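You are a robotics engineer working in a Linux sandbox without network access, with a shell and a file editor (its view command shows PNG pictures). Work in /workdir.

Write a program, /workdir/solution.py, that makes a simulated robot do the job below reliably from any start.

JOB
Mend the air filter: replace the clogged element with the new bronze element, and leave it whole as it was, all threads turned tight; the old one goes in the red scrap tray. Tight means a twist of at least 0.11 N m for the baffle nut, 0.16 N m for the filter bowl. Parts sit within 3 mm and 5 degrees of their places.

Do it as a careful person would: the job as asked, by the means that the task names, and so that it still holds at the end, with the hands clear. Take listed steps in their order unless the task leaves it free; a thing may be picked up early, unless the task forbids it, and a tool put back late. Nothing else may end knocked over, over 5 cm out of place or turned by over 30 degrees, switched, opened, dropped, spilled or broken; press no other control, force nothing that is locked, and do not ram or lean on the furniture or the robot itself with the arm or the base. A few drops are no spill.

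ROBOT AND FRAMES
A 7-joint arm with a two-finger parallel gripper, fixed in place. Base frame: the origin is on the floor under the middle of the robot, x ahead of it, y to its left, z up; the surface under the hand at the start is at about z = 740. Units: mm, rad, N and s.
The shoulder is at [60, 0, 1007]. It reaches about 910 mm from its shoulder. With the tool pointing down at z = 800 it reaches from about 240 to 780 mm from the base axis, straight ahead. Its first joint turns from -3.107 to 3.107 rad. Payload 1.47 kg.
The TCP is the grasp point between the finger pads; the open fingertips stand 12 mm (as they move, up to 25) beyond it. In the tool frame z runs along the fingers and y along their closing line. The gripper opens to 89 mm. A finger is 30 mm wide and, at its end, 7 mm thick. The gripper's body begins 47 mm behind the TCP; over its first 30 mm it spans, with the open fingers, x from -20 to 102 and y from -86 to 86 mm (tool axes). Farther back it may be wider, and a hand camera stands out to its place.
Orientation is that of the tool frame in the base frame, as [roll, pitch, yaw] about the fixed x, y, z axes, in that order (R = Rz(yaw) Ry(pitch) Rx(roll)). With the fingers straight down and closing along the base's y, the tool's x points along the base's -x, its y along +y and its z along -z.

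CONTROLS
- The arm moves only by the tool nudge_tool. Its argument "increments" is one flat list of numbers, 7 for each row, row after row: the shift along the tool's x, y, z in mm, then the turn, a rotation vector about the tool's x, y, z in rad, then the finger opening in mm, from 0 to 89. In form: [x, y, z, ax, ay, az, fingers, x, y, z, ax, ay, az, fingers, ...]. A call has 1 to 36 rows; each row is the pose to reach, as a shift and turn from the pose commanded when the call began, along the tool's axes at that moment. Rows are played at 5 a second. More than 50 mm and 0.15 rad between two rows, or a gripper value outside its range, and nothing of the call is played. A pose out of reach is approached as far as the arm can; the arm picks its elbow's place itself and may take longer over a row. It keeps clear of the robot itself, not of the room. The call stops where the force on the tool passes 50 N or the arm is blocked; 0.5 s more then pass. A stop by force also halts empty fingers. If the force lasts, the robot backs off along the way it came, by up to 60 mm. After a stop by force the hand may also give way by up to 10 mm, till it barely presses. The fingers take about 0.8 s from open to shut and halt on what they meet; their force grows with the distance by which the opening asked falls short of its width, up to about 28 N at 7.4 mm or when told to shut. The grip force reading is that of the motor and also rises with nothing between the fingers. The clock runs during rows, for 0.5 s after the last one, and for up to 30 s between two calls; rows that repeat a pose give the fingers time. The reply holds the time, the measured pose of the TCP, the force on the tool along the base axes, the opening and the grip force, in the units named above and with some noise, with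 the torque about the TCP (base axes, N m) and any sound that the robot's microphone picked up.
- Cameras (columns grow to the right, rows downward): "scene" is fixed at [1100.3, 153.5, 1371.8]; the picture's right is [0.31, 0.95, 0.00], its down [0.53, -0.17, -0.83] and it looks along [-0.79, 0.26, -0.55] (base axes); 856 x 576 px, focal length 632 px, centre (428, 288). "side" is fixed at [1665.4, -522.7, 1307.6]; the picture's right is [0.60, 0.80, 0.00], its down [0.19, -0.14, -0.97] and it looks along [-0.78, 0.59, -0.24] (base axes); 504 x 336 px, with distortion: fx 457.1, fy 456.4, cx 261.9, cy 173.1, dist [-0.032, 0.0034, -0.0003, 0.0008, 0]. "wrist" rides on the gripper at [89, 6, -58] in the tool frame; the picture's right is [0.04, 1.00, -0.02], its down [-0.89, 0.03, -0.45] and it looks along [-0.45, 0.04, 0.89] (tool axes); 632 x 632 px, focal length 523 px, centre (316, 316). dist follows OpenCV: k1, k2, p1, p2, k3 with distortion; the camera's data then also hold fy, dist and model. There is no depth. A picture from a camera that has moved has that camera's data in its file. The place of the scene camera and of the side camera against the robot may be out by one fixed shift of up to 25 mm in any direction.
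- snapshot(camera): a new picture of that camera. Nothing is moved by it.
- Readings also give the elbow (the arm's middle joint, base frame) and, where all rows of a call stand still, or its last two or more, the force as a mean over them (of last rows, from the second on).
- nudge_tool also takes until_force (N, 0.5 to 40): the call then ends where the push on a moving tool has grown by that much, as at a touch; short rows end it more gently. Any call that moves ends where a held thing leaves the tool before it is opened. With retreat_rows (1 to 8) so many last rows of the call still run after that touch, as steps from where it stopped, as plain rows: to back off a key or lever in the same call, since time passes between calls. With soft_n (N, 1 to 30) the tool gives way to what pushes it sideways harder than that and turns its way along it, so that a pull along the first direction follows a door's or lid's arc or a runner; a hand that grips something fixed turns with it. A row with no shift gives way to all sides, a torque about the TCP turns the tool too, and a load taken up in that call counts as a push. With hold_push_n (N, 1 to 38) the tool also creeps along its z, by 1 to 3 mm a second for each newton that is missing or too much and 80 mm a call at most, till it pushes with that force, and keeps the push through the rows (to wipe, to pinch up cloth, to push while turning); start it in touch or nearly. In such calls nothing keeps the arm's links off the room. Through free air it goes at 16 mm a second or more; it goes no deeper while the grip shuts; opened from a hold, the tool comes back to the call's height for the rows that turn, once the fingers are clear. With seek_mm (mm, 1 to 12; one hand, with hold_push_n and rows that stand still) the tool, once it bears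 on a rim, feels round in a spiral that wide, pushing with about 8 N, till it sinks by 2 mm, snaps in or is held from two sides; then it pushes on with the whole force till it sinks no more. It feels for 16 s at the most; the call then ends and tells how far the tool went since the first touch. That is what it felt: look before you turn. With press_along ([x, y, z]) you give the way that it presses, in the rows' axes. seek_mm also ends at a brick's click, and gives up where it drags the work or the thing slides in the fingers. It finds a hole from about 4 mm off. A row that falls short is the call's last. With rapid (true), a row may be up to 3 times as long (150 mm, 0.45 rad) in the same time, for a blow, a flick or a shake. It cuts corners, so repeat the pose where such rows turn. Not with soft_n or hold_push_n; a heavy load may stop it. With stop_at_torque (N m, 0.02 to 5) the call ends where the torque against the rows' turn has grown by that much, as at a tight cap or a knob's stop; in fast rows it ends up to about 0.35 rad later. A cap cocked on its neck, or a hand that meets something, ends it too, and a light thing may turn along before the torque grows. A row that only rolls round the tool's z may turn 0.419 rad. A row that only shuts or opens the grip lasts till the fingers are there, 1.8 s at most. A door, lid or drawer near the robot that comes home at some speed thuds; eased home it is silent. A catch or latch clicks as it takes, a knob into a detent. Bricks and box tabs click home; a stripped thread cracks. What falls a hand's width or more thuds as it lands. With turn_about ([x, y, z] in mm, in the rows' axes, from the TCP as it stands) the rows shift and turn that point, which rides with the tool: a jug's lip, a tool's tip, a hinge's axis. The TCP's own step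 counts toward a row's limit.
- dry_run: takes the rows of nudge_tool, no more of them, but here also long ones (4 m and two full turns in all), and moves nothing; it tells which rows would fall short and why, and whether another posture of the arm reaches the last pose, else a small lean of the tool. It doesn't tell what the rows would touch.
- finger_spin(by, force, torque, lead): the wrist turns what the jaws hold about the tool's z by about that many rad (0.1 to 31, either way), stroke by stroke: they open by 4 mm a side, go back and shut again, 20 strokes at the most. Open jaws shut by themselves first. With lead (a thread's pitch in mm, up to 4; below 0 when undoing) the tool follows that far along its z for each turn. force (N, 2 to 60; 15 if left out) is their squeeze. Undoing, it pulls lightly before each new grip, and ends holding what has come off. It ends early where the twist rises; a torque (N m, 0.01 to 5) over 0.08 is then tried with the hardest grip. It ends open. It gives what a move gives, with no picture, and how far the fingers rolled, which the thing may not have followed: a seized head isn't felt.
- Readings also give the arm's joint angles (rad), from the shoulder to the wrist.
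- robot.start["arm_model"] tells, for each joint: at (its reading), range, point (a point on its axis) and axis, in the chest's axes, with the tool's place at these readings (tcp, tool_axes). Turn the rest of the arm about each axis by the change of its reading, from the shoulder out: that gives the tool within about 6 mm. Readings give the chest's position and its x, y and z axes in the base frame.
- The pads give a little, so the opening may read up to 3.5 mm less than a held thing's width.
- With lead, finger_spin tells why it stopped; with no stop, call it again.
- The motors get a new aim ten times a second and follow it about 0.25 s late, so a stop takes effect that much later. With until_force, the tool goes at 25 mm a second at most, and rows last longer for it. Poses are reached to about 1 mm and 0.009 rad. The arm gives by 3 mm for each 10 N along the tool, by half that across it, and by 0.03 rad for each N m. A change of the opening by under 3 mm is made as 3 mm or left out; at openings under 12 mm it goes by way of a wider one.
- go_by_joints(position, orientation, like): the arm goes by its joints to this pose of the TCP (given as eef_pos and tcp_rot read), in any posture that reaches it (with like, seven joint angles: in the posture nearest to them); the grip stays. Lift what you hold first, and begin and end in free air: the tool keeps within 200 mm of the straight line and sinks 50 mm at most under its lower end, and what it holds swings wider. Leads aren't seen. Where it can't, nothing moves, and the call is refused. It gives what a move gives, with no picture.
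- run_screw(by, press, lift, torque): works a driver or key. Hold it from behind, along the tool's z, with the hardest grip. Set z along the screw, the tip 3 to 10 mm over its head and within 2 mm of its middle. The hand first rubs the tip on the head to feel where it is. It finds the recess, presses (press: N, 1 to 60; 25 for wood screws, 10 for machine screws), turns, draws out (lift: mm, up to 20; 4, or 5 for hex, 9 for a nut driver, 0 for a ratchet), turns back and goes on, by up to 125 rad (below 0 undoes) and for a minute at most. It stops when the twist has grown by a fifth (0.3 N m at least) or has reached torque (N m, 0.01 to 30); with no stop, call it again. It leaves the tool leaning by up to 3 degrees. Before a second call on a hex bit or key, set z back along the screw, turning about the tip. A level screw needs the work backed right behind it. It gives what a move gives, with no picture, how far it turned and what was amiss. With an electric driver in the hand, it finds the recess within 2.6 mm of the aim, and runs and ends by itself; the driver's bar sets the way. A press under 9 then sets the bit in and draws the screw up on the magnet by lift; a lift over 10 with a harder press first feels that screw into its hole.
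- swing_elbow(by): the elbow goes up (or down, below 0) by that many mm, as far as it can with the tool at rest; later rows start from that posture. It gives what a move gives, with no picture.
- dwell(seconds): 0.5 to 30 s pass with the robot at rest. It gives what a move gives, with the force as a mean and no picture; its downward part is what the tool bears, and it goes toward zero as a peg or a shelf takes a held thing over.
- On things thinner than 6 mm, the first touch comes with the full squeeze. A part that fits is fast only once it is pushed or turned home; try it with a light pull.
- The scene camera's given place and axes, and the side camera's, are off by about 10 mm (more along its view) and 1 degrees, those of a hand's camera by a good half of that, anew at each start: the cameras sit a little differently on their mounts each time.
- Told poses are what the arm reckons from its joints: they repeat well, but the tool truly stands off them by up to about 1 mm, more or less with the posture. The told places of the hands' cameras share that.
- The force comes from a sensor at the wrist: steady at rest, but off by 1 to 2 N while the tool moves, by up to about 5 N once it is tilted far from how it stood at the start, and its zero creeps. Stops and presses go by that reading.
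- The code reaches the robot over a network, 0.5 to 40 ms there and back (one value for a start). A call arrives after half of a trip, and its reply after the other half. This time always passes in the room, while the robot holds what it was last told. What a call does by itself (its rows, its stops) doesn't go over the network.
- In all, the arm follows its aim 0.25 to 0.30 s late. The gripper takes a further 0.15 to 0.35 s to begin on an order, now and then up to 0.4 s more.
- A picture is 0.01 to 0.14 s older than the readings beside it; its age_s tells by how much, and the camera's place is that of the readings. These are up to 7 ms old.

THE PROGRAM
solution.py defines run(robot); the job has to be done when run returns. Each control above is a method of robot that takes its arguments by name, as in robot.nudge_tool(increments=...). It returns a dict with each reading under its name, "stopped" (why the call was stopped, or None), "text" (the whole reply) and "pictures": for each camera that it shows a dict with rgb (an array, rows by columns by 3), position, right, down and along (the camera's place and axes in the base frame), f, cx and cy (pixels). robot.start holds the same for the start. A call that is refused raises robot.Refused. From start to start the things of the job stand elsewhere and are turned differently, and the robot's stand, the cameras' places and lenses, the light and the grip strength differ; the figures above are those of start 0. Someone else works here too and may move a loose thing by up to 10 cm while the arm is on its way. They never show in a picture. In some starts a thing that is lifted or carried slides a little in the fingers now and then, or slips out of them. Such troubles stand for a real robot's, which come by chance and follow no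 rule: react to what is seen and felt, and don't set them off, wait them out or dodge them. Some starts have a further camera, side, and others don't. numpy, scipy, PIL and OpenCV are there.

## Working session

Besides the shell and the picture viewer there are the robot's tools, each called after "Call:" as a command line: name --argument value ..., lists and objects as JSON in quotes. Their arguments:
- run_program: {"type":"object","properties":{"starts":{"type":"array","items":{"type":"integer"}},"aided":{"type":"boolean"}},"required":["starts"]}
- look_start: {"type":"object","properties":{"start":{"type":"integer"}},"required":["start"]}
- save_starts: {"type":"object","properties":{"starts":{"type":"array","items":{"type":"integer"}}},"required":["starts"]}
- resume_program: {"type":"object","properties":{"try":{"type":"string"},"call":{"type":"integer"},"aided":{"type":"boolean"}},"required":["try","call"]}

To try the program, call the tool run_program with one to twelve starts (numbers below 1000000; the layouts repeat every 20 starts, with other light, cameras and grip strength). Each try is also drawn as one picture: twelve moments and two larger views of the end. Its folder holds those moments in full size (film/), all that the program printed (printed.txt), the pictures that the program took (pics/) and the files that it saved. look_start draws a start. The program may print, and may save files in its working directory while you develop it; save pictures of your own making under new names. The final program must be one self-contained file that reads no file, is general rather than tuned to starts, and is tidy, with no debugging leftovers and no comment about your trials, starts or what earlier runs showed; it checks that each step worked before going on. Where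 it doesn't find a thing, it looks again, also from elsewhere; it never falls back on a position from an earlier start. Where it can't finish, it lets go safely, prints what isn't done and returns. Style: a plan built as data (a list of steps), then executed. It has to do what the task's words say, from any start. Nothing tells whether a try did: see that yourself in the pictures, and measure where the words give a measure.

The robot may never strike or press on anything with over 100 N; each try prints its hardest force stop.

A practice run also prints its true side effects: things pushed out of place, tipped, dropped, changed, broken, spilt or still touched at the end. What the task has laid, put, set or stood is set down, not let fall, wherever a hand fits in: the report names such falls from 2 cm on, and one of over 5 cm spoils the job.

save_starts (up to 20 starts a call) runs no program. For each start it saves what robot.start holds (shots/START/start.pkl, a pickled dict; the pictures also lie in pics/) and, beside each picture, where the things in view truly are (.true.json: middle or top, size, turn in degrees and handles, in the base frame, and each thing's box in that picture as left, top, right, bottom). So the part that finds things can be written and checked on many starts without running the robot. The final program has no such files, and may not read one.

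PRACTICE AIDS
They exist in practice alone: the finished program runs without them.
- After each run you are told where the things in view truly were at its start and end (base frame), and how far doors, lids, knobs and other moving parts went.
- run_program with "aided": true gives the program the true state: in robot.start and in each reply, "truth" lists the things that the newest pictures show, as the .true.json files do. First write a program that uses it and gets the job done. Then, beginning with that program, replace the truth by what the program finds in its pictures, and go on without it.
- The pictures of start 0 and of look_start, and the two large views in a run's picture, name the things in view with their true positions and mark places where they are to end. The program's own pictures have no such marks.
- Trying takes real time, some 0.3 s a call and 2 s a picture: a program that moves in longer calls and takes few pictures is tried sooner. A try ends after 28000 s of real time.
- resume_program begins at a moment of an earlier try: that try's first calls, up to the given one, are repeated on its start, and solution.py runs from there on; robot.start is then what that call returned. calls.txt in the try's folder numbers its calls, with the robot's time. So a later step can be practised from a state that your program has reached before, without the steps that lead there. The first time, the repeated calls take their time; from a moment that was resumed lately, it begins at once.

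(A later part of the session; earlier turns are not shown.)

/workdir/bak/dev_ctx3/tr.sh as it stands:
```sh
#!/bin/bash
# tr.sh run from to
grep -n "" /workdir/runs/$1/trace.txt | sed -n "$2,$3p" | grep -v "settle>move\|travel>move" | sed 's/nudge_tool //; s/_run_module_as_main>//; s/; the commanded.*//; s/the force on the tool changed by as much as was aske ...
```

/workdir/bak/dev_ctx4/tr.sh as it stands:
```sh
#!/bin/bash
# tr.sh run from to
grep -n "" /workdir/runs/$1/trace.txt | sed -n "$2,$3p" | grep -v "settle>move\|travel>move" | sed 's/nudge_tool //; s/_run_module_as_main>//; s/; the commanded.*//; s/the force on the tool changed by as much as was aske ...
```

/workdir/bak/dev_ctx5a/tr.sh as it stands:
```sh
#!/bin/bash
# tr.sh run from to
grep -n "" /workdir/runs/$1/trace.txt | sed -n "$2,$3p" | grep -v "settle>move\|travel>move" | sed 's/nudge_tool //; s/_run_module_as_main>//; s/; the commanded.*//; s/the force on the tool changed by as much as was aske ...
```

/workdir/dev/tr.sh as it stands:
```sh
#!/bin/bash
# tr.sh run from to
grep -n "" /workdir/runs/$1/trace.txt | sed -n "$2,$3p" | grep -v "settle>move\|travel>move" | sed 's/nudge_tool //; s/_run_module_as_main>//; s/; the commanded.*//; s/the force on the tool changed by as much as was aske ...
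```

Call:
run_program --starts '[153,154,155,156,157]' --aided true

```text
start 153: the program ran to its end; ended at 1295 s after 553 calls; force stops 0; side effects: none; picture: runs/029_start153/film.png
truly, at the start (base frame, mm): bronze element middle [258.0, 408.0, 752.0], turned -63.0 degrees; baffle nut middle [24.0, 504.0, 838.0], turned 6.0 degrees; filter bowl middle [24.0, 504.0, 833.0], turned 161.0 degrees; clogged element middle [24.0, 504.0, 810.0], turned 6.0 degrees; red scrap tray top [183.0, 547.0, 735.0], turned 127.0 degrees; scrap tray middle [183.0, 547.0, 746.0], turned 127.0 degrees
truly, at the end (base frame, mm): bronze element middle [24.0, 504.0, 810.0], turned -6.0 degrees; baffle nut middle [24.0, 504.0, 838.0], turned 55.0 degrees; filter bowl middle [24.0, 504.0, 832.0], turned -100.0 degrees; clogged element middle [184.0, 587.0, 750.0], turned 22.0 degrees; red scrap tray top [182.0, 546.0, 735.0], turned 128.0 degrees; scrap tray middle [182.0, 546.0, 746.0], turned 128.0 degrees; filter leaflet middle [38.0, 816.0, 864.0], turned -4.0 degrees
DROP filter  [ -1   1 208] -> [  1   0 105] 0 t 160
DROP baffle  [  34 -142  134] -> [  24 -124    6] 180 t 494
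DROP clogged [159  42  90] -> [161  83  18] 90 t 557
put the clogged element in the scrap tray: the clogged element is hemmed in.
MOVED filter bowl [154. 409. 784.] [155. 401. 784.] tilt 0 t 609.4 tcp [ 72.9 483.4 900.1]
DROP bronze  [ 50 -20 168] -> [179 -74  13] 90 t 609
screw the baffle nut on tight: the baffle nut has moved.
MOVED baffle nut [ 47. 380. 738.] [ 24. 504. 838.] tilt 180 t 1019.6 tcp [ 22.9 503.5 925.7]
DROP filter  [ -1  -1 206] -> [ 64 -79  29] 101 t 1054
The filter is mended.
filter err [-1.  -0.1] z err 0.7 time 1295.3 pics 89

start 154: the program ran to its end; ended at 1697 s after 820 calls; force stops 0; side effects: af new was dropped, not set down; af bowl was dropped, not set down; picture: runs/029_start154/film.png
truly, at the start (base frame, mm): bronze element middle [259.0, 451.0, 758.0], turned -33.0 degrees; baffle nut middle [32.0, 465.0, 845.0], turned -57.0 degrees; filter bowl middle [32.0, 465.0, 838.0], turned 7.0 degrees; clogged element middle [32.0, 465.0, 816.0], turned 7.0 degrees; red scrap tray top [179.0, 526.0, 741.0], turned -160.0 degrees
truly, at the end (base frame, mm): bronze element middle [32.0, 465.0, 816.0], turned 151.0 degrees; baffle nut middle [32.0, 465.0, 844.0], turned 151.0 degrees; filter bowl middle [32.0, 465.0, 839.0], turned -123.0 degrees; clogged element middle [180.0, 525.0, 762.0], turned 23.0 degrees; red scrap tray top [179.0, 526.0, 741.0], turned -159.0 degrees; scrap tray middle [179.0, 526.0, 752.0], turned -159.0 degrees; filter leaflet middle [-14.0, 774.0, 870.0], turned -1.0 degrees
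DROP filter  [  0   1 187] -> [  0   1 106] 0 t 160
DROP baffle  [  9  88 165] -> [  7  68 146] 0 t 471
DROP clogged [ 75  30 169] -> [ 0  0 78] 0 t 508
put the clogged element in the scrap tray: row 5: the held thing left the tool.
DROP bronze  [152  -9 169] -> [227 -13  20] 0 t 880
seat the bronze element: something is in the way.
free the hand: something is in the way.
free the hand: something is in the way.
free the hand: something is in the way.
MOVED bronze element [259. 451. 758.] [ 32. 465. 816.] tilt 0 t 1151.9 tcp [ 42.8 562.5 873.3]
MOVED clogged element [ 32. 464. 816.] [180. 525. 762.] tilt 0 t 1151.9 tcp [ 42.8 562.5 873.3]
DROP baffle  [ 10  98 136] -> [  5 113   6] 0 t 1151
DROP filter  [  0   0 206] -> [117 -44  29] 100 t 1401
screw the filter bowl on tight: row 7: the held thing left the tool.
The filter is mended.
filter err [ 0.4 -0.7] z err 0.6 time 1697.0 pics 127

start 155: the program ran to its end; ended at 709 s after 350 calls; force stops 0; side effects: af old is still touched; picture: runs/029_start155/film.png
truly, at the start (base frame, mm): bronze element middle [325.0, 548.0, 755.0], turned 4.0 degrees; baffle nut middle [146.0, 520.0, 841.0], turned 2.0 degrees; filter bowl middle [146.0, 520.0, 837.0], turned -172.0 degrees; clogged element middle [146.0, 520.0, 813.0], turned 2.0 degrees; red scrap tray top [349.0, 453.0, 738.0], turned -169.0 degrees
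truly, at the end (base frame, mm): 
DROP filter  [-44 -51 208] -> [-415  -27   26] 93 t 258
DROP baffle  [ -97 -111  165] -> [ -2   0 146] 0 t 556
DROP clogged [203 -68 168] -> [-1  0 78] 0 t 604
put the clogged element in the scrap tray: the arm can't get there.
free the hand: the arm can't get there.
free the hand: the arm can't get there.
free the hand: the arm can't get there.
unload the hand: the arm can't get there.
Not done: put the clogged element in the scrap tray; seat the bronze element; screw the baffle nut on tight; screw the filter bowl on tight; see that the clogged element is still in the tray; take the hand clear
filter err [0.6 0.2] z err 0.8 time 709.3 pics 42

start 156: the program ran to its end; ended at 1297 s after 698 calls; force stops 0; side effects: af bowl on the floor; af old was dropped, not set down; af bowl was dropped, not set down; picture: runs/029_start156/film.png
truly, at the start (base frame, mm): bronze element middle [506.0, 467.0, 764.0], turned -21.0 degrees; baffle nut middle [111.0, 465.0, 852.0], turned 151.0 degrees; filter bowl middle [111.0, 465.0, 846.0], turned -95.0 degrees; clogged element middle [111.0, 465.0, 822.0], turned -1.0 degrees; red scrap tray top [359.0, 541.0, 747.0], turned -106.0 degrees
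truly, at the end (base frame, mm): bronze element middle [110.0, 466.0, 822.0], turned 36.0 degrees; baffle nut middle [111.0, 465.0, 850.0], turned -124.0 degrees; filter bowl middle [497.0, 342.0, 30.0], turned 101.0 degrees; clogged element middle [365.0, 540.0, 768.0], turned -31.0 degrees; red scrap tray top [365.0, 541.0, 747.0], turned -105.0 degrees; filter leaflet middle [189.0, 778.0, 876.0], turned -3.0 degrees
DROP filter  [157 -61 209] -> [ 125 -153   27] 93 t 129
DROP baffle  [111  90 165] -> [96 81  7] 0 t 309
DROP clogged [111  33 169] -> [184  69  14] 90 t 344
MOVED bronze element [506. 467. 764.] [502. 525. 764.] tilt 0 t 570.2 tcp [506.3 466.8 844.5]
seat the bronze element: the bronze element isn't where it was.
MOVED bronze element [502. 525. 764.] [502. 534. 764.] tilt 0 t 575.7 tcp [527.1 487.9 958.3]
DROP baffle  [ 97  81 165] -> [90 80  7] 0 t 659
DROP filter  [ 128 -139  173] -> [ 386 -123 -713] 93 t 910
screw the filter bowl on tight: the filter bowl is nowhere to be seen.
screw the filter bowl on tight: the filter bowl is nowhere to be seen.
screw the filter bowl on tight: the filter bowl is nowhere to be seen.
screw the filter bowl on tight: the filter bowl is nowhere to be seen.
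screw the filter bowl on tight: the filter bowl is nowhere to be seen.
Not done: screw the filter bowl on tight; see that the clogged element is still in the tray; take the hand clear
filter err [-0.4 -0.1] z err 0.1 time 1296.8 pics 138

start 157: the program ran to its end; ended at 1486 s after 720 calls; force stops 0; side effects: af old was dropped, not set down; picture: runs/029_start157/film.png
truly, at the start (base frame, mm): bronze element middle [161.0, 364.0, 767.0], turned 115.0 degrees; baffle nut middle [100.0, 472.0, 853.0], turned 96.0 degrees; filter bowl middle [100.0, 472.0, 848.0], turned 101.0 degrees; clogged element middle [100.0, 472.0, 825.0], turned 7.0 degrees; red scrap tray top [253.0, 431.0, 750.0], turned 100.0 degrees
truly, at the end (base frame, mm): bronze element middle [100.0, 472.0, 825.0], turned -65.0 degrees; baffle nut middle [100.0, 472.0, 853.0], turned -5.0 degrees; filter bowl middle [100.0, 472.0, 847.0], turned -111.0 degrees; clogged element middle [253.0, 431.0, 771.0], turned 156.0 degrees; red scrap tray top [253.0, 432.0, 750.0], turned 100.0 degrees; scrap tray middle [253.0, 432.0, 761.0], turned 100.0 degrees; filter leaflet middle [288.0, 753.0, 878.0], turned 7.0 degrees
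DROP filter  [106  81 209] -> [ 90 146  43] 74 t 184
DROP baffle  [-87 123 164] -> [-65 107   8] 0 t 387
DROP clogged [153 -41 138] -> [137  -7  19] 90 t 438
put the clogged element in the scrap tray: the clogged element doesn't stay upright.
DROP bronze  [  61 -108  111] -> [  15 -113   15] 90 t 764
DROP baffle  [-27  42 165] -> [-42  52  13] 163 t 952
   in hand baffle nut [-2.5  0.3  0.9] tilt 163 t 989.3
DROP filter  [ 88 151 165] -> [ 72 112  28] 93 t 1251
The filter is mended.
filter err [-0.8 -0.6] z err -0.6 time 1485.9 pics 116
```

```bash
cd /workdir; f(){ dev/tr.sh $1 $2 $3 260 | grep -v "take_stock\|picture\|score 0.[0-6]\|suspects" | sed -E 's/ Tz \S+//; s/ err .*//' | cut -c1-175; }; n=$(grep -n "STEP free the hand" runs/029_start154/trace.txt | sed -n 6p | cut -d: -f1); f 029_start154 $((n-32)) $((n+22)); echo ======; n=$(grep -n "STEP free the hand" runs/029_start155/trace.txt | sed -n 4p | cut -d: -f1); grep -n "" runs/029_start155/trace.txt | sed -n "$((n-18)),$((n+4))p" | grep -v "fit \|picture" | sed -E 's/nudge_tool //; s/ F \[.* j / j /' | cut -c1-170
```

```text
627:   fit ['best_of', 'fit_lying'] bronze element 2 [281.8 489.8 750.6] tilt 90 score 1.06 2
631:   fit ['pick', 'refit'] bronze element 1 [281.9 489.7 750.6] tilt 90 score 0.95 2
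633:905.5 take>pick>move {'uf': 6} [263.4 478.   24.7] w 54.7 0.0 F [-1.3, 0.6, 0.4] j [ 0.9  0.5  0.2 -0.2  0.6 -0.5] ln0.0  
635:908.3 take>pick>set_fingers  [263.4 478.1  24.6] w 41.9 27.8 F [-1.4, 0.6, 0.4] j [ 0.9  0.5  0.2 -0.2  0.6 -0.5] ln0.0  
636:910.1 take>pick>move {'uf': 20} [262.8 478.5  44. ] w 41.9 28.0 F [-1.3, 0.5, -0.1] j [ 0.9  0.4  0.2 -0.2  0.7 -0.5] ln0.0  
644:924.7 park>set_down>move {'uf': 5} [286.4 366.8  45. ] w 41.9 27.9 F [-1.7, 0.8, 0.5] j [ 1.   0.2  0.1 -0.   0.5  1.7] ln0.0  stopped in row 17: TOUCH
645:STEP free the hand
648:932.1 swing_elbow carry_to>travel>raise_elbow {'by': 200} [-48.6 583.4 163.4] w 41.9 28.0 F [-1.5, 0.7, -1.0] j [ 1.7  0.5  0.1 -0.1  1.1  0.3] ln0.0  
653:939.5 park>set_down>move {'uf': 5} [-48.8 584.5  44.7] w 41.9 28.0 F [-1.4, 0.9, 0.3] j [ 1.7  0.6  0.1 -0.1  0.8  0.4] ln0.0  stopped in row 17: TOUCH
654:STEP free the hand
661:950.1 park>set_down>move {'uf': 5} [ -1.2 608.1  44.8] w 41.9 27.9 F [-1.2, 0.9, 0.6] j [ 1.6  0.7  0.1 -0.1  0.8  0.2] ln-0.0  stopped in row 17: TOUCH
662:STEP free the hand
======
330:675.9 travel>settle>move  [ 29.5 445.5 200.3] w 88.8 0.0 j [ 0.9 -0.   0.7  0.   1.  -0.9] ln-0.0  
334:678.6 pick>travel>move  [ 17.8 441.6 200.1] w 41.6 0.0 j [ 1.1  0.1  0.8 -0.7  1.3 -0.9] ln-0.6  
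335:679.4 swing_elbow pick>travel>raise_elbow {'by': 200} [ 18.  441.8 200.3] w 41.6 0.0 j [ 1.1  0.1  0.8 -0.7  1.3 -0.9] ln-0.6  
336:681.0 travel>settle>move  [ 18.7 442.6  97.8] w 41.6 0.0 j [ 1.2  0.4  0.8 -0.9  1.2 -0.7] ln-0.6  
337:681.9 travel>settle>move  [ 18.5 442.3  99.5] w 41.6 0.1 j [ 1.2  0.4  0.8 -0.9  1.2 -0.7] ln-0.6  
338:682.8 pick>settle>move  [ 18.6 442.9  78.3] w 41.6 0.0 j [ 1.2  0.4  0.8 -0.9  1.2 -0.6] ln-0.6  
339:685.6 take>pick>move {'until_force': 6} [ 18.  442.5  29.5] w 41.6 0.1 j [ 1.3  0.5  0.7 -1.1  1.1 -0.5] ln-0.6  
340:686.5 pick>settle>move  [ 19.2 442.2  28.8] w 41.6 0.0 j [ 1.3  0.5  0.7 -1.1  1.1 -0.5] ln-0.6  
341:687.5 pick>settle>move  [ 18.2 443.4  28.7] w 41.6 0.1 j [ 1.3  0.5  0.7 -1.1  1.1 -0.5] ln-0.6  
342:688.4 pick>settle>move  [ 18.4 441.9  29. ] w 41.6 0.0 j [ 1.3  0.5  0.7 -1.1  1.1 -0.5] ln-0.6  
343:690.3 take>pick>set_fingers  [ 18.4 442.1  29.3] w 30.0 27.6 j [ 1.3  0.5  0.7 -1.1  1.1 -0.5] ln-0.6  
344:692.0 take>pick>move {'until_force': 20} [ 18.3 441.8  49.2] w 30.0 27.9 j [ 1.2  0.5  0.7 -1.   1.1 -0.6] ln-0.6  
345:693.9 carry_to>travel>move  [ 17.3 442.  171.6] w 30.0 28.4 j [ 1.1  0.2  0.8 -0.7  1.3 -0.8] ln-0.6  
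346:700.0 carry_to>travel>move  [ 20.3 397.  171.9] w 30.0 28.1 j [ 1.1 -0.4  0.7 -0.8  0.5  1.8] ln0.7  
347:702.6 carry_to>travel>move  [ 21.7 391.8 171.1] w 30.0 27.3 j [ 2.7 -0.1 -0.6 -1.1  1.2  2.3] ln0.9  
348:STEP free the hand
349:703.8 carry_to>travel>move  [ 21.2 391.8 171.8] w 30.0 28.3 j [ 2.7 -0.1 -0.6 -1.1  1.2  2.3] ln0.9  
350:STEP free the hand
351:705.1 carry_to>travel>move  [ 21.2 391.8 171.8] w 30.0 27.7 j [ 2.7 -0.1 -0.6 -1.1  1.2  2.3] ln0.9  
352:STEP free the hand
```

```bash
cd /workdir && ls dev runs | head -150 && wc -l dev/*.py
```

```text
dev:
build.sh
data.py
debug.py
drops.py
e1.py
e2.py
e3.py
e4.py
e5.py
e6.py
e7.py
e8.py
e9.py
ed.py
j3.py
lib0.py
lint.py
mkcache.py
mont.py
mounts.pkl
p0_head.py
p1_parts.py
p2_view.py
p3_vision.py
p4_arm.py
p5_bench.py
p6_job.py
surveys.pkl
t_bowl.py
t_cal.py
t_col.py
t_fit.py
t_free.py
t_geo.py
t_geom.py
t_held.py
t_leaf.py
t_leaf2.py
t_leaf3.py
t_plate.py
t_scene.py
t_spot.py
t_spot2.py
t_spot3.py
t_tray.py
t_x.py
tr.sh
view.py

runs:
002_start0
003_start0
004_start0
005_start0
006_start0
007_start0
008_start0
009_start1
009_start2
009_start3
009_start4
009_start5
009_start6
010_start3
011_start3
012_start10
012_start11
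012_start12
012_start13
012_start14
012_start7
012_start8
012_start9
013_start100
013_start112
014_start100
014_start112
015_start121
015_start123
015_start125
015_start128
015_start131
015_start135
015_start136
015_start137
015_start138
015_start139
016_start138
017_start123
018_start138
019_start138
020_start138
021_start138
022_start138
023_start138
024_start0
024_start18
024_start3
024_start8
025_start138
026_start125
026_start128
026_start140
026_start141
026_start142
026_start143
026_start144
026_start145
026_start146
026_start147
026_start148
026_start149
027_start125
027_start128
027_start140
027_start141
027_start142
027_start143
027_start144
027_start146
027_start147
027_start149
028_start150
028_start151
028_start152
028_start153
028_start154
028_start155
029_start153
029_start154
029_start155
029_start156
029_start157
    11 dev/data.py
    69 dev/debug.py
    34 dev/drops.py
    17 dev/e1.py
    20 dev/e2.py
    27 dev/e3.py
    42 dev/e4.py
    13 dev/e5.py
    12 dev/e6.py
   108 dev/e7.py
    10 dev/e8.py
    12 dev/e9.py
     4 dev/ed.py
    12 dev/j3.py
    66 dev/lib0.py
    30 dev/lint.py
    10 dev/mkcache.py
    13 dev/mont.py
    59 dev/p0_head.py
    41 dev/p1_parts.py
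   105 dev/p2_view.py
   208 dev/p3_vision.py
   185 dev/p4_arm.py
   311 dev/p5_bench.py
   325 dev/p6_job.py
    14 dev/t_bowl.py
     8 dev/t_cal.py
    24 dev/t_col.py
    35 dev/t_fit.py
    13 dev/t_free.py
    21 dev/t_geo.py
    30 dev/t_geom.py
    37 dev/t_held.py
    26 dev/t_leaf.py
    18 dev/t_leaf2.py
    17 dev/t_leaf3.py
    22 dev/t_plate.py
    23 dev/t_scene.py
    29 dev/t_spot.py
     7 dev/t_spot2.py
    26 dev/t_spot3.py
    12 dev/t_tray.py
    13 dev/t_x.py
    25 dev/view.py
  2144 total
```

```bash
cd /workdir/dev && cat p0_head.py p1_parts.py p4_arm.py
```

```text
"""Mend the air filter: take it apart, scrap the clogged element, rebuild it round the bronze one.

The hand camera is calibrated on the bench itself, parts are found by fitting their shapes to
its pictures, and whatever is set down or fitted is finished by touch. Units: mm, rad, N, N m.
"""
import contextlib
import functools
import itertools
import math
from dataclasses import dataclass, replace
from typing import Callable

import cv2
import numpy as np
from scipy.optimize import least_squares
from scipy.spatial.transform import Rotation

UP = np.array([0.0, 0.0, 1.0])
SHOULDER = np.array([60.0, 0.0, 1007.0])
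LEFTMOST = 1.6  # beyond this azimuth the arm comes near the mast on its stand
NOMINAL_BENCH = 740.0
TRAY_FLOOR, TRAY_RIM = 4.0, 30.0
OPEN = 89.0
FINGERTIP = 24.2  # how far the shut fingers reach beyond the TCP


class Mishap(Exception):
    """Something went wrong that another attempt may put right."""


class OutOfReach(Mishap):
    """The arm fell short of a pose."""


def require(condition, complaint):
    if not condition:
        raise Mishap(complaint)


def unit(v):
    return v / np.maximum(np.linalg.norm(v, axis=-1, keepdims=True), 1e-9)


def heading(angle):
    """The level direction at this angle, or one for each of many."""
    return np.stack([np.cos(angle), np.sin(angle), np.zeros_like(angle)], -1)


def azimuth(point):
    return math.atan2(point[1] - SHOULDER[1], point[0] - SHOULDER[0])


def apart(a, b):
    """The distance as seen from above."""
    return np.linalg.norm((np.asarray(a) - b)[..., :2], axis=-1)


def at_height(point, z):
    return np.array([point[0], point[1], z], float)


@dataclass(frozen=True)
class Part:
    """A round part. Heights run from its foot, but for seat: its foot over the bench when fitted."""
    name: str
    pieces: tuple        # cylinders: (colour, radius, from, to, bore radius)
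    seat: float
    grip: float          # where the TCP goes to hold it from above
    width: float         # between the pads
    crisp: float         # how clearly its edges must show for a match to count
    taper: float = 0.0   # how its axis slopes when it lies
    lead: float = 0.0    # pitch of its thread
    travel: float = 0.0  # from the start of the thread to its seat
    twist: float = 0.0   # what it is tightened to: the job's figure with a good margin

    @property
    def radius(self):
        return self.pieces[0][1]

    @property
    def height(self):
        return self.pieces[-1][3]

    def middle(self, pose):
        """The middle of its first piece, which is the one that its colour gives away."""
        return pose.foot + pose.axis * self.pieces[0][3] / 2

    def lowest(self, pose):
        """The height of what it rests on."""
        return pose.foot[2] - self.radius * math.sin(pose.tilt)


BOWL = Part("filter bowl", (("blue", 28.6, 0, 18, 0), (None, 25.7, 18, 72, 0),
                            ("brass", 5.9, 92, 98, 0), ("brass", 3.4, 98, 106, 0)),
            seat=48.5, grip=66, width=51.5, crisp=0.42, taper=0.053,
            lead=2.0, travel=4.7, twist=0.28)
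NUT = Part("baffle nut", (("white", 17, 0, 14, 4.3),),
           seat=100, grip=26, width=34, crisp=0.5, lead=1.25, travel=7.5, twist=0.2)
OLD = Part("clogged element", (("dark", 14.7, 0, 42, 9.5),), seat=58, grip=31, width=29, crisp=0.6)
NEW = Part("bronze element", (("bronze", 14.7, 0, 42, 9.5),), seat=58, grip=31, width=29, crisp=0.6)


def tool_axes(yaw, lean=0.0):
    """The tool pointing down, turned about the vertical and leaning about its closing line.

    The camera is on the side that yaw points to, and a lean above 0 raises it.
    """
    return Rotation.from_euler("ZXY", [yaw, math.pi, lean]).as_matrix()


def wrap(angle):
    return (angle + math.pi) % math.tau - math.pi


@dataclass(frozen=True, eq=False)
class Stance:
    """A pose of the hand."""
    tcp: np.ndarray
    yaw: float
    lean: float = 0.0

    def tool(self):
        return tool_axes(self.yaw, self.lean)

    def wrist(self):
        along = self.tool[:, 2]
        flange = self.tcp - 247 * along
        return flange + 76 * unit(np.cross(np.cross(along, SHOULDER - flange), along))

    @property
    def slack(self):
        """How much farther the arm could stretch."""
        return 643 - np.linalg.norm(self.wrist - SHOULDER)

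    def shifted(self, by):
        return replace(self, tcp=self.tcp + by)

    def raised(self, by):
        return self.shifted(UP * by)

    def at_height(self, z):
        return self.raised(z - self.tcp[2])

    def within_reach(self):
        """The nearest stance on the line from the shoulder's axis that the arm can take."""
        outward = heading(azimuth(self.tcp))
        stance = self.shifted(outward * max(270 - apart(self.tcp, SHOULDER), 0))
        while stance.slack < 0 and apart(stance.tcp, SHOULDER) > 270:
            stance = stance.shifted(outward * (stance.slack - 0.1))
        return stance

    def clearance(self, points, opening):
        """The least distance from the hand and wrist to the points; below 0 for a point inside."""
        boxes = np.array([  # in the tool's axes: x from, x to, half of y, z to
            (-15, 15, opening / 2 + 12, 25), (-18, 18, 86, -8), (-40, 40, 86, -47),
            (-20, 102, 30, -47), (-75, 105, 60, -77)])
        x, y, z = ((points - self.tcp) @ self.tool).T[:, :, None]
        gaps = np.array([np.maximum(boxes[:, 0] - x, x - boxes[:, 1]), abs(y) - boxes[:, 2],
                         np.maximum(z - boxes[:, 3], -300 - z)])
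        to_boxes = np.linalg.norm(np.maximum(gaps, 0), axis=0) + np.minimum(gaps.max(0), 0)
        return np.c_[to_boxes, np.linalg.norm(points - self.wrist, axis=1) - 95].min(initial=999)

    def merit(self, obstacles, opening):
        """Its clearance, less what it costs in reach and in awkward angles of the wrist."""
        clearance = self.clearance(obstacles, opening)
        roll = abs(wrap(self.yaw - azimuth(self.tcp)))
        straight_wrist = max(math.sin(self.lean) * math.cos(roll) - 0.2, 0)
        stretch = 0.4 * max(40 - self.slack, 0) + 300 * (self.slack < 0)
        strain = stretch + 2 * roll + 15 * (roll > 2.6) + 150 * straight_wrist
        return min(clearance, 30) + 15 * min(clearance - 2, 0) - strain


class Arm:
    """The robot's controls, in the base frame."""

    def __init__(self, robot):
        self.robot = robot
        self.reply = robot.start
        self.opening = OPEN

    @property
    def tcp(self):
        return np.array(self.reply["eef_pos"], float)

    @property
    def tool(self):
        return Rotation.from_euler("xyz", self.reply["tcp_rot"]).as_matrix()

    @property
    def stance(self):
        tool = self.tool
        return Stance(self.tcp, math.atan2(tool[0, 1], -tool[1, 1]), math.atan2(tool[2, 0], -tool[2, 2]))

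    @property
    def joints(self):
        return np.array(self.reply["joint angles"], float)

    def call(self, control, **arguments):
        """Use a control, and tell why it stopped if it did."""
        self.reply = getattr(self.robot, control)(**arguments)
        return self.reply["stopped"] or ""

    def picture(self, camera="wrist"):
        return self.robot.snapshot(camera=camera)["pictures"][camera]

    def rows(self, stances):
        """The shifts and turns that lead through the stances; turns run on past half a turn."""
        tcp, tool, rows = self.tcp, self.tool, []
        for stance in stances:
            turn = Rotation.from_matrix(tool.T @ stance.tool).as_rotvec()
            if rows and np.linalg.norm(turn - rows[-1][3:]) > math.pi:
                turn -= math.tau * unit(turn)
            rows.append(np.r_[(stance.tcp - tcp) @ tool, turn])
        pieces = math.ceil(max(np.linalg.norm(rows[0][:3]) / 45, np.linalg.norm(rows[0][3:]) / 0.135, 1))
        return [rows[0] * k / pieces for k in range(1, pieces)] + rows

    def increments(self, rows):
        return [float(value) for row in rows for value in (*row, self.opening)]

    def play(self, rows, **options):
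        return self.call("nudge_tool", increments=self.increments(rows), **options)

    def set_fingers(self, opening):
        self.opening = opening
        self.play(np.zeros((1, 6)))

    def holds(self, width):
        return self.opening == 0 and -5 < self.reply["grip_width"] - width < 7

    def path(self, goal, step):
        """Stances along a straight line, with the wrist rolling the way that has room."""
        now = self.stance
        turn = wrap(goal.yaw - now.yaw)
        last_joint = self.joints[6] + wrap(azimuth(goal.tcp) - azimuth(now.tcp)) - turn
        turn += last_joint - wrap(last_joint)
        shift, tip = goal.tcp - now.tcp, goal.lean - now.lean
        count = math.ceil(max(np.linalg.norm(shift) / step, math.hypot(turn, tip) / 0.13, 1))
        return [Stance(now.tcp + shift * k, now.yaw + turn * k, now.lean + tip * k).within_reach()
                for k in np.arange(1, count + 1) / count]

    def can_reach(self, goal):
        way = self.path(goal.at_height(max(self.tcp[2], goal.tcp[2] + 70)), 40)[::-3][::-1]
        return "would fall short" not in self.robot.dry_run(increments=self.increments(self.rows(way + [goal])))

    def choose(self, stances, merit):
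        """The stance of most merit that is in reach."""
        ranked = sorted(stances, key=merit, reverse=True)
        return next(filter(self.can_reach, ranked[:40]), ranked[0])

    def move(self, goal, step=30, touch=None):
        """Go to a stance. With touch (N), stop on meeting something and tell whether that happened."""
        way = self.path(goal, step)
        options = {"until_force": touch} if touch else {}
        for first in range(0, len(way), 22):
            stretch = way[first:first + 22]
            stop = self.play(self.rows(stretch + stretch[-1:]), **options)
            if "as much as was asked" in stop:
                return True
            require(not stop, f"the arm stopped: {stop}")
            miss = self.rows(stretch[-1:])[-1]
            if np.linalg.norm(miss[:3]) > 5 or np.linalg.norm(miss[3:]) > 0.06:
                raise OutOfReach("the arm can't get there")
        return False

    def settle(self, goal):
        """Go to a stance, and make up for what the move fell short by."""
        for _ in range(3):
            self.move(goal)
            if np.linalg.norm(self.tcp - goal.within_reach().tcp) < 0.8:
                break

    def raise_elbow(self):
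        """Keep the elbow from sagging to one side, where the forearm would meet the stand's mast."""
        if abs(math.sin(self.joints[2])) > 0.3:
            self.call("swing_elbow", by=200)

    def untwist(self, z):
        """If the upper arm has rolled over, swing it back, with the empty hand at a free height z."""
        if abs(self.joints[2]) > 1.7:
            self.move(self.stance.at_height(z))
            for reach, swing in ((460, -40), (600, 200)):
                self.move(Stance(at_height(SHOULDER + reach * heading(0.9), z), 0.9))
                self.call("swing_elbow", by=swing)
```

```bash
cd /workdir/dev && cat p5_bench.py
```

```text
def column(foot, radius, height):
    """Points over the top of an upright cylinder."""
    rings = heading(np.linspace(0, math.tau, 24, endpoint=False)) * np.reshape([1, 0.5], (2, 1, 1))
    return foot + UP * height + radius * rings.reshape(-1, 3)


def depth_inside(outline, point):
    return cv2.pointPolygonTest(np.float32(outline[:, :2]), (float(point[0]), float(point[1])), True)


def centroid(outline):
    moments = cv2.moments(np.float32(outline[:, :2]))
    return np.array([moments["m10"] / moments["m00"], moments["m01"] / moments["m00"], outline[0, 2]])


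def all_round(point):
    """The yaws that the hand can take over a point."""
    return azimuth(point) + np.linspace(-2.9, 2.9, 30)


def scene_sight(picture):
    height, width = picture["rgb"].shape[:2]
    middle = picture["rgb"][height // 3:-height // 3, width // 3:-width // 3]
    return Sight(picture, np.zeros(6), np.median(middle, axis=(0, 1)))


class Bench:
    """What is known of the bench and the things on it, and the looking that keeps it known."""

    def __init__(self, arm):
        self.arm = arm
        self.mount = np.zeros(6)
        self.z = NOMINAL_BENCH
        self.colour = None
        self.filter = None               # the point of the bench under the filter's stud
        self.housing = np.zeros((0, 3))
        self.leaflet = np.zeros((0, 3))
        self.ground = np.zeros((0, 3))   # spots with bare bench all round them
        self.tray = None                 # its corners
        self.places = {}                 # where each part was last seen

    def seated(self, part):
        return Pose(self.filter + UP * part.seat, UP)

    def over_filter(self, pose):
        return apart(pose.foot, self.filter) < 60 and pose.foot[2] > self.z + 30

    def on_stud(self, pose):
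        return self.over_filter(pose) and apart(pose.foot, self.filter) < 8 and not pose.tilt

    def in_tray(self, pose):
        return depth_inside(self.tray, pose.foot + pose.axis * OLD.height / 2) > 10

    def obstacles(self, but=None):
        """Points on the tops of everything that is known to stand here."""
        points = [self.leaflet, self.housing]
        if self.tray is not None:
            points += list(np.linspace(self.tray, np.roll(self.tray, 1, axis=0), 20))
        for part, pose in self.places.items():
            for _, radius, low, high, _ in part.pieces * (part != but):
                points += [column(pose.foot + pose.axis * along, radius, radius * math.sin(pose.tilt))
                           for along in (low, high)]
        return np.concatenate(points)

    def obstacles_for(self, part, point):
        """What to mind in holding a part at a point: over the filter, not what the part goes round."""
        points = self.obstacles(but=part)
        return points[np.maximum(apart(points, self.filter), apart(point, self.filter)) > 30]

    def travel(self, goal, hang=30):
        """Go up, over whatever is in the way, and down; hand and load reach hang below the TCP."""
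        arm, points, now = self.arm, self.obstacles(), self.arm.stance
        tallest = points[len(self.leaflet):, 2].max(initial=self.z)
        z = max(tallest + 22 + hang, goal.tcp[2], min(now.tcp[2], self.z + 310))
        while z < self.z + 320 and any(stance.at_height(z).clearance(points, OPEN) < 15
                                       for stance in arm.path(goal, 30)):
            z += 20
        if apart(now.tcp, goal.tcp) > 10 or abs(wrap(goal.yaw - now.yaw)) + abs(goal.lean - now.lean) > 0.1:
            if now.tcp[2] < z - 3:
                arm.move(now.at_height(z))
            arm.move(goal.at_height(z))
            arm.raise_elbow()
        arm.settle(goal)

    def sight(self):
        return Sight(self.arm.picture(), self.mount, self.colour)

    def picture_from(self, point, roll, height, ahead=0, aside=0):
        """A picture from over a point, the TCP ahead and aside of it along the tool's level axes.

        Where that is out of reach the camera is turned to the side, whence it sees farther out.
        """
        for yaw in azimuth(point) + np.array([roll, math.copysign(max(abs(roll), 1.6), roll)]):
            stance = Stance(at_height(point, self.z + height) + tool_axes(yaw) @ [ahead, aside, 0], yaw)
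            if stance.slack > -25:
                break
        with contextlib.suppress(OutOfReach):
            self.travel(stance)
        return self.arm.picture()

    def sight_from(self, *lookout, **offsets):
        return Sight(self.picture_from(*lookout, **offsets), self.mount, self.colour)

    def blob_middles(self, part, sight, z):
        """Where things of the part's colour and rough size stand or lie at level z."""
        colour, radius, _, high, _ = part.pieces[0]
        blobs = sight.blobs(colour, z + high / 2, 0.2 * radius ** 2, 16 * radius ** 2)
        middles = [at_height(centroid(sight.on_plane(blob, z + high / 2)), z)
                   for blob in blobs if sight.shows(blob, 4).all()]
        return [m for m in middles if self.nearby(m) and not self.printed(m, sight)][:5]

    def nearby(self, point):
        return 200 < apart(point, SHOULDER) < 860 and (self.filter is None or apart(point, self.filter) < 560)

    def printed(self, point, sight):
        """Whether the sight shows the leaflet where the point would be."""
        face = self.leaflet[(self.leaflet - sight.eye) @ sight.axes[:, 2] > 20]
        if len(face) < 3:
            return False
        outline = cv2.convexHull(np.float32(sight.project(face)))[:, 0]
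        return depth_inside(outline, sight.project(point)) > 0

    def suspects(self, part, sight):
        """Points on the bench, or up on the filter, where the sight may show the part resting."""
        for middle in self.blob_middles(part, sight, self.z):
            if any(fit_as(part, [sight], middle, part.radius).plausible for fit_as in RESTING):
                yield middle
        for middle in self.blob_middles(part, sight, self.z + 80):
            if apart(middle, self.filter) < 40:
                yield middle

    def examine(self, part, point):
        """Look at such a point from two sides. Returns how the part stands, lies or else leans there."""
        height = 200 + (point[2] - self.z) / 2
        sights = [self.sight_from(point, roll, height) for roll in (-0.9, 0.9)]
        shift = part.radius + 5
        return (best_of(fit_as(part, sights, point + UP * 4, shift, 5) for fit_as in RESTING)
                or best_of([fit_lying(part, sights, point, shift, 30, tip=math.pi / 2)]))

    def refit(self, part, pose, sights):
        """The part's pose as the sights show it, if it is about the pose given."""
        if self.on_stud(pose):
            return fit_standing(part, sights, self.filter + UP * (part.seat + part.travel / 2), 6, part.travel / 2)
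        return fit(part, sights, pose, 8, turn=0.3)

    def spot_tray(self, sight):
        """The corners of the tray or of as much of it as shows, and whether that is all of it."""
        for blob in sight.blobs("red", self.z + 15, 2500, 22000):
            low, high = (np.float32(sight.on_plane(blob, self.z + z)[:, :2]) for z in (0, TRAY_RIM))
            area, outline = cv2.intersectConvexConvex(low, high)
            box = cv2.minAreaRect(outline if area > 0 else high)
            short, long = sorted(box[1])
            corners = np.array([at_height(corner, self.z + TRAY_RIM) for corner in cv2.boxPoints(box)])
            if short < 125 and long < 155 and self.nearby(corners.mean(0)):
                return corners, short > 92 and long > 121 and area > 0.85 * short * long
        return None, False

    def take_stock(self, sight, but=None):
        """Note where the sight shows the tray and the parts that stand on the bench."""
        corners, whole = self.spot_tray(sight)
        if whole:
            self.tray = corners
        for part in {BOWL, NUT, NEW} - {but}:
            last = self.places.get(part)
            if last and (self.on_stud(last) or self.refit(part, last, [sight]).convincing):
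                continue
            middles = [m for m in self.blob_middles(part, sight, self.z) if apart(m, self.filter) > 60]
            for pose in best_of(fit_standing(part, [sight], m, part.radius) for m in middles)[:1]:
                self.places[part] = pose

    def lookouts(self):
        """Points, rolls and heights that between them show the whole bench."""
        for shift, rolls in ((0, (0, 1.6, -1.6)), (-0.55, (0, 1.6, -1.6, -2.5)), (0.3, (-1.6, 0, 2.5))):
            point = SHOULDER + 520 * heading(min(azimuth(self.filter) + shift, LEFTMOST + 0.15))
            for roll in rolls:
                yield point, roll, 320

    def scene_hints(self, find):
        """Lookouts over the points that find picks out of a new picture of the scene camera."""
        for point in find(scene_sight(self.arm.picture("scene"))):
            yield point, 0, 305

    def locate(self, part):
        """Find a part: where it was, else where the scene camera suggests, else anywhere."""
        def likely(sight):
            poses = [fit_as(part, [sight], middle, part.radius) for middle in self.blob_middles(part, sight, self.z)
                     for fit_as in RESTING]
            return [pose.foot for pose in sorted(poses, key=lambda pose: -pose.score)[:3:2]]

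        self.arm.untwist(self.z + 305)
        last, examined = self.places.get(part), []
        known = [(last.foot, 0, 215), (last.foot, 0, 305)] if last else []
        for lookout in itertools.chain(known, self.scene_hints(likely), self.lookouts()):
            sight = self.sight_from(*lookout, ahead=30)
            self.take_stock(sight, but=part)
            poses = best_of(self.refit(part, pose, [sight]) for pose in (last, self.seated(part)) if pose)
            for point in [] if poses else self.suspects(part, sight):
                if all(np.linalg.norm(point - other) > 15 for other in examined):
                    examined.append(point)
                    poses = self.examine(part, point)
                    if poses:
                        break
            if poses:
                self.places[part] = poses[0]
                return poses[0]
        raise Mishap(f"the {part.name} is nowhere to be seen")

    def locate_tray(self):
        """Find the tray in the same way."""
        def reds(sight):
            middles = [centroid(sight.on_plane(blob, self.z)) for blob in sight.blobs("red", self.z, 6000, 40000)]
            return [middle for middle in middles if self.nearby(middle)][:3]

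        known = [] if self.tray is None else [(self.tray.mean(0), 0, 240)]
        for point, roll, height in itertools.chain(known, self.scene_hints(reds), self.lookouts()):
            for _ in range(3):
                corners, whole = self.spot_tray(self.sight_from(point, roll, height, ahead=50))
                if whole:
                    self.tray = corners
                    return
                if corners is None:
                    break
                point, height = corners.mean(0), 305
        raise Mishap("the scrap tray is nowhere to be seen")

    def free_spot(self, ease=lambda spot, obstacles: 0):
        """A handy place on the bare bench with room round it; ease tells how well it suits the hand."""
        require(len(self.ground), "there is no free place on the bench")
        points = self.obstacles()
        tall = points[points[:, 2] > self.z + 45]

        def merit(spot):
            room = min(apart(points, spot).min(), 75) + 0.5 * min(apart(tall, spot).min(), 125)
            inland = min((apart(self.ground, spot) < 60).sum(), 12)
            remote = (0.1 * apart(spot, self.filter) + max(abs(apart(spot, SHOULDER) - 480) - 130, 0)
                      + 500 * max(azimuth(spot) - LEFTMOST, 0))
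            return room + inland - remote + ease(spot, points)

        return max(self.ground, key=merit)

    def find_filter(self):
        """Find the filter by its blue collar, to within the hand camera's unknown mount error."""
        def bowls(sight):
            poses = [fit_standing(BOWL, [sight], middle, 30, rise=15)
                     for middle in self.blob_middles(BOWL, sight, self.z + BOWL.seat)]
            return [pose.foot for pose in best_of(poses)]

        sweep = [(SHOULDER + 580 * heading(azimuth(self.arm.tcp) + turn), 0, 330)
                 for turn in (0, 0.4, -0.4, 0.8, -0.8, 1.2, -1.2)]
        for point, roll, height in itertools.chain(self.scene_hints(bowls), sweep):
            picture = self.picture_from(point, roll, height, ahead=30)
            view = View(picture)
            colours, shown = view.rectify(view.rgb, level_grid(point, self.z, 150, 5))
            self.colour = np.median(colours[shown], axis=0)
            for foot in bowls(Sight(picture, self.mount, self.colour)):
                self.filter = at_height(foot, self.z)
                self.places = {BOWL: self.seated(BOWL)}
                return
        raise Mishap("the filter is nowhere to be seen")

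    def feel_height(self, spot):
        """The bench's height at a bare spot, by a light touch of the shut fingers."""
        arm = self.arm
        arm.opening = 0
        obstacles = self.obstacles()
        stance = arm.choose([Stance(spot + UP * FINGERTIP, yaw) for yaw in all_round(spot)],
                            lambda stance: stance.merit(obstacles, 0))
        self.travel(stance.raised(30))
        require(arm.move(stance.raised(-30), step=2, touch=3), "the bench isn't where it seemed")
        arm.move(arm.stance.raised(3))
        require(arm.move(arm.stance.raised(-7), step=0.5, touch=2), "the bench isn't where it seemed")
        z = arm.tcp[2] - FINGERTIP
        arm.move(arm.stance.raised(50))
        arm.opening = OPEN
        return z

    def survey(self):
        """Look all round the filter: calibrate the hand camera and map the bench."""
        self.mount, self.z = np.zeros(6), NOMINAL_BENCH
        self.find_filter()
        rolls = np.array([2.4, 0.8, -0.8, -2.4, -1.6, 0, 1.6])
        pictures = [self.picture_from(self.filter, *lookout) for lookout in zip(
            rolls, [305] * 4 + [215] * 3, [0, 40, -10, 30, 20, 0, 20], [40, -40, 40, -40, 0, 25, -25])]
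        self.mount, self.z, spots = calibrate(pictures, self.filter)
        require(len(spots) > 80, "the hand camera could not be calibrated")
        views = [View(picture, self.mount) for picture in pictures]
        samples = [view.rectify(view.rgb, level_grid(self.filter, self.z, 170, 5)) for view in views[:4]]
        self.colour = np.median(np.concatenate([colours[shown] for colours, shown in samples]), axis=0)
        self.map_out(pictures, spots)
        z = self.feel_height(self.free_spot())
        self.mount[:3] += (z - self.z) * views[0].axes[2]
        self.z = z
        self.map_out(pictures, spots)

    def map_out(self, pictures, spots):
        sights = [Sight(picture, self.mount, self.colour) for picture in pictures]
        bowl = fit_standing(BOWL, sights[4:], at_height(self.filter, self.z + BOWL.seat), 20, rise=4)
        require(bowl.convincing, "the filter doesn't show clearly")
        self.filter = at_height(bowl.foot, self.z)
        self.places = {part: self.seated(part) for part in (BOWL, NUT, OLD)}
        self.housing = fit_housing(sights, self.filter)
        self.leaflet = fit_leaflet(sights[:4], self.filter)
        for sight in sights[:4]:
            self.take_stock(sight)
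        spots = np.array([at_height(s, self.z) for i, s in enumerate(spots) if (apart(spots[:i], s) > 12).all()])
        patches = spots[:, None] + level_grid([0, 0], 0, 32, 8).reshape(1, -1, 3)
        bare = np.max([np.prod(sight.colour_at("bench", patches), axis=0) for sight in sights], axis=0).mean(1)
        spots = spots[bare > 0.75]
        self.ground = np.array([spot for spot in spots if (apart(spots, spot) < 42).sum() >= 6])
```

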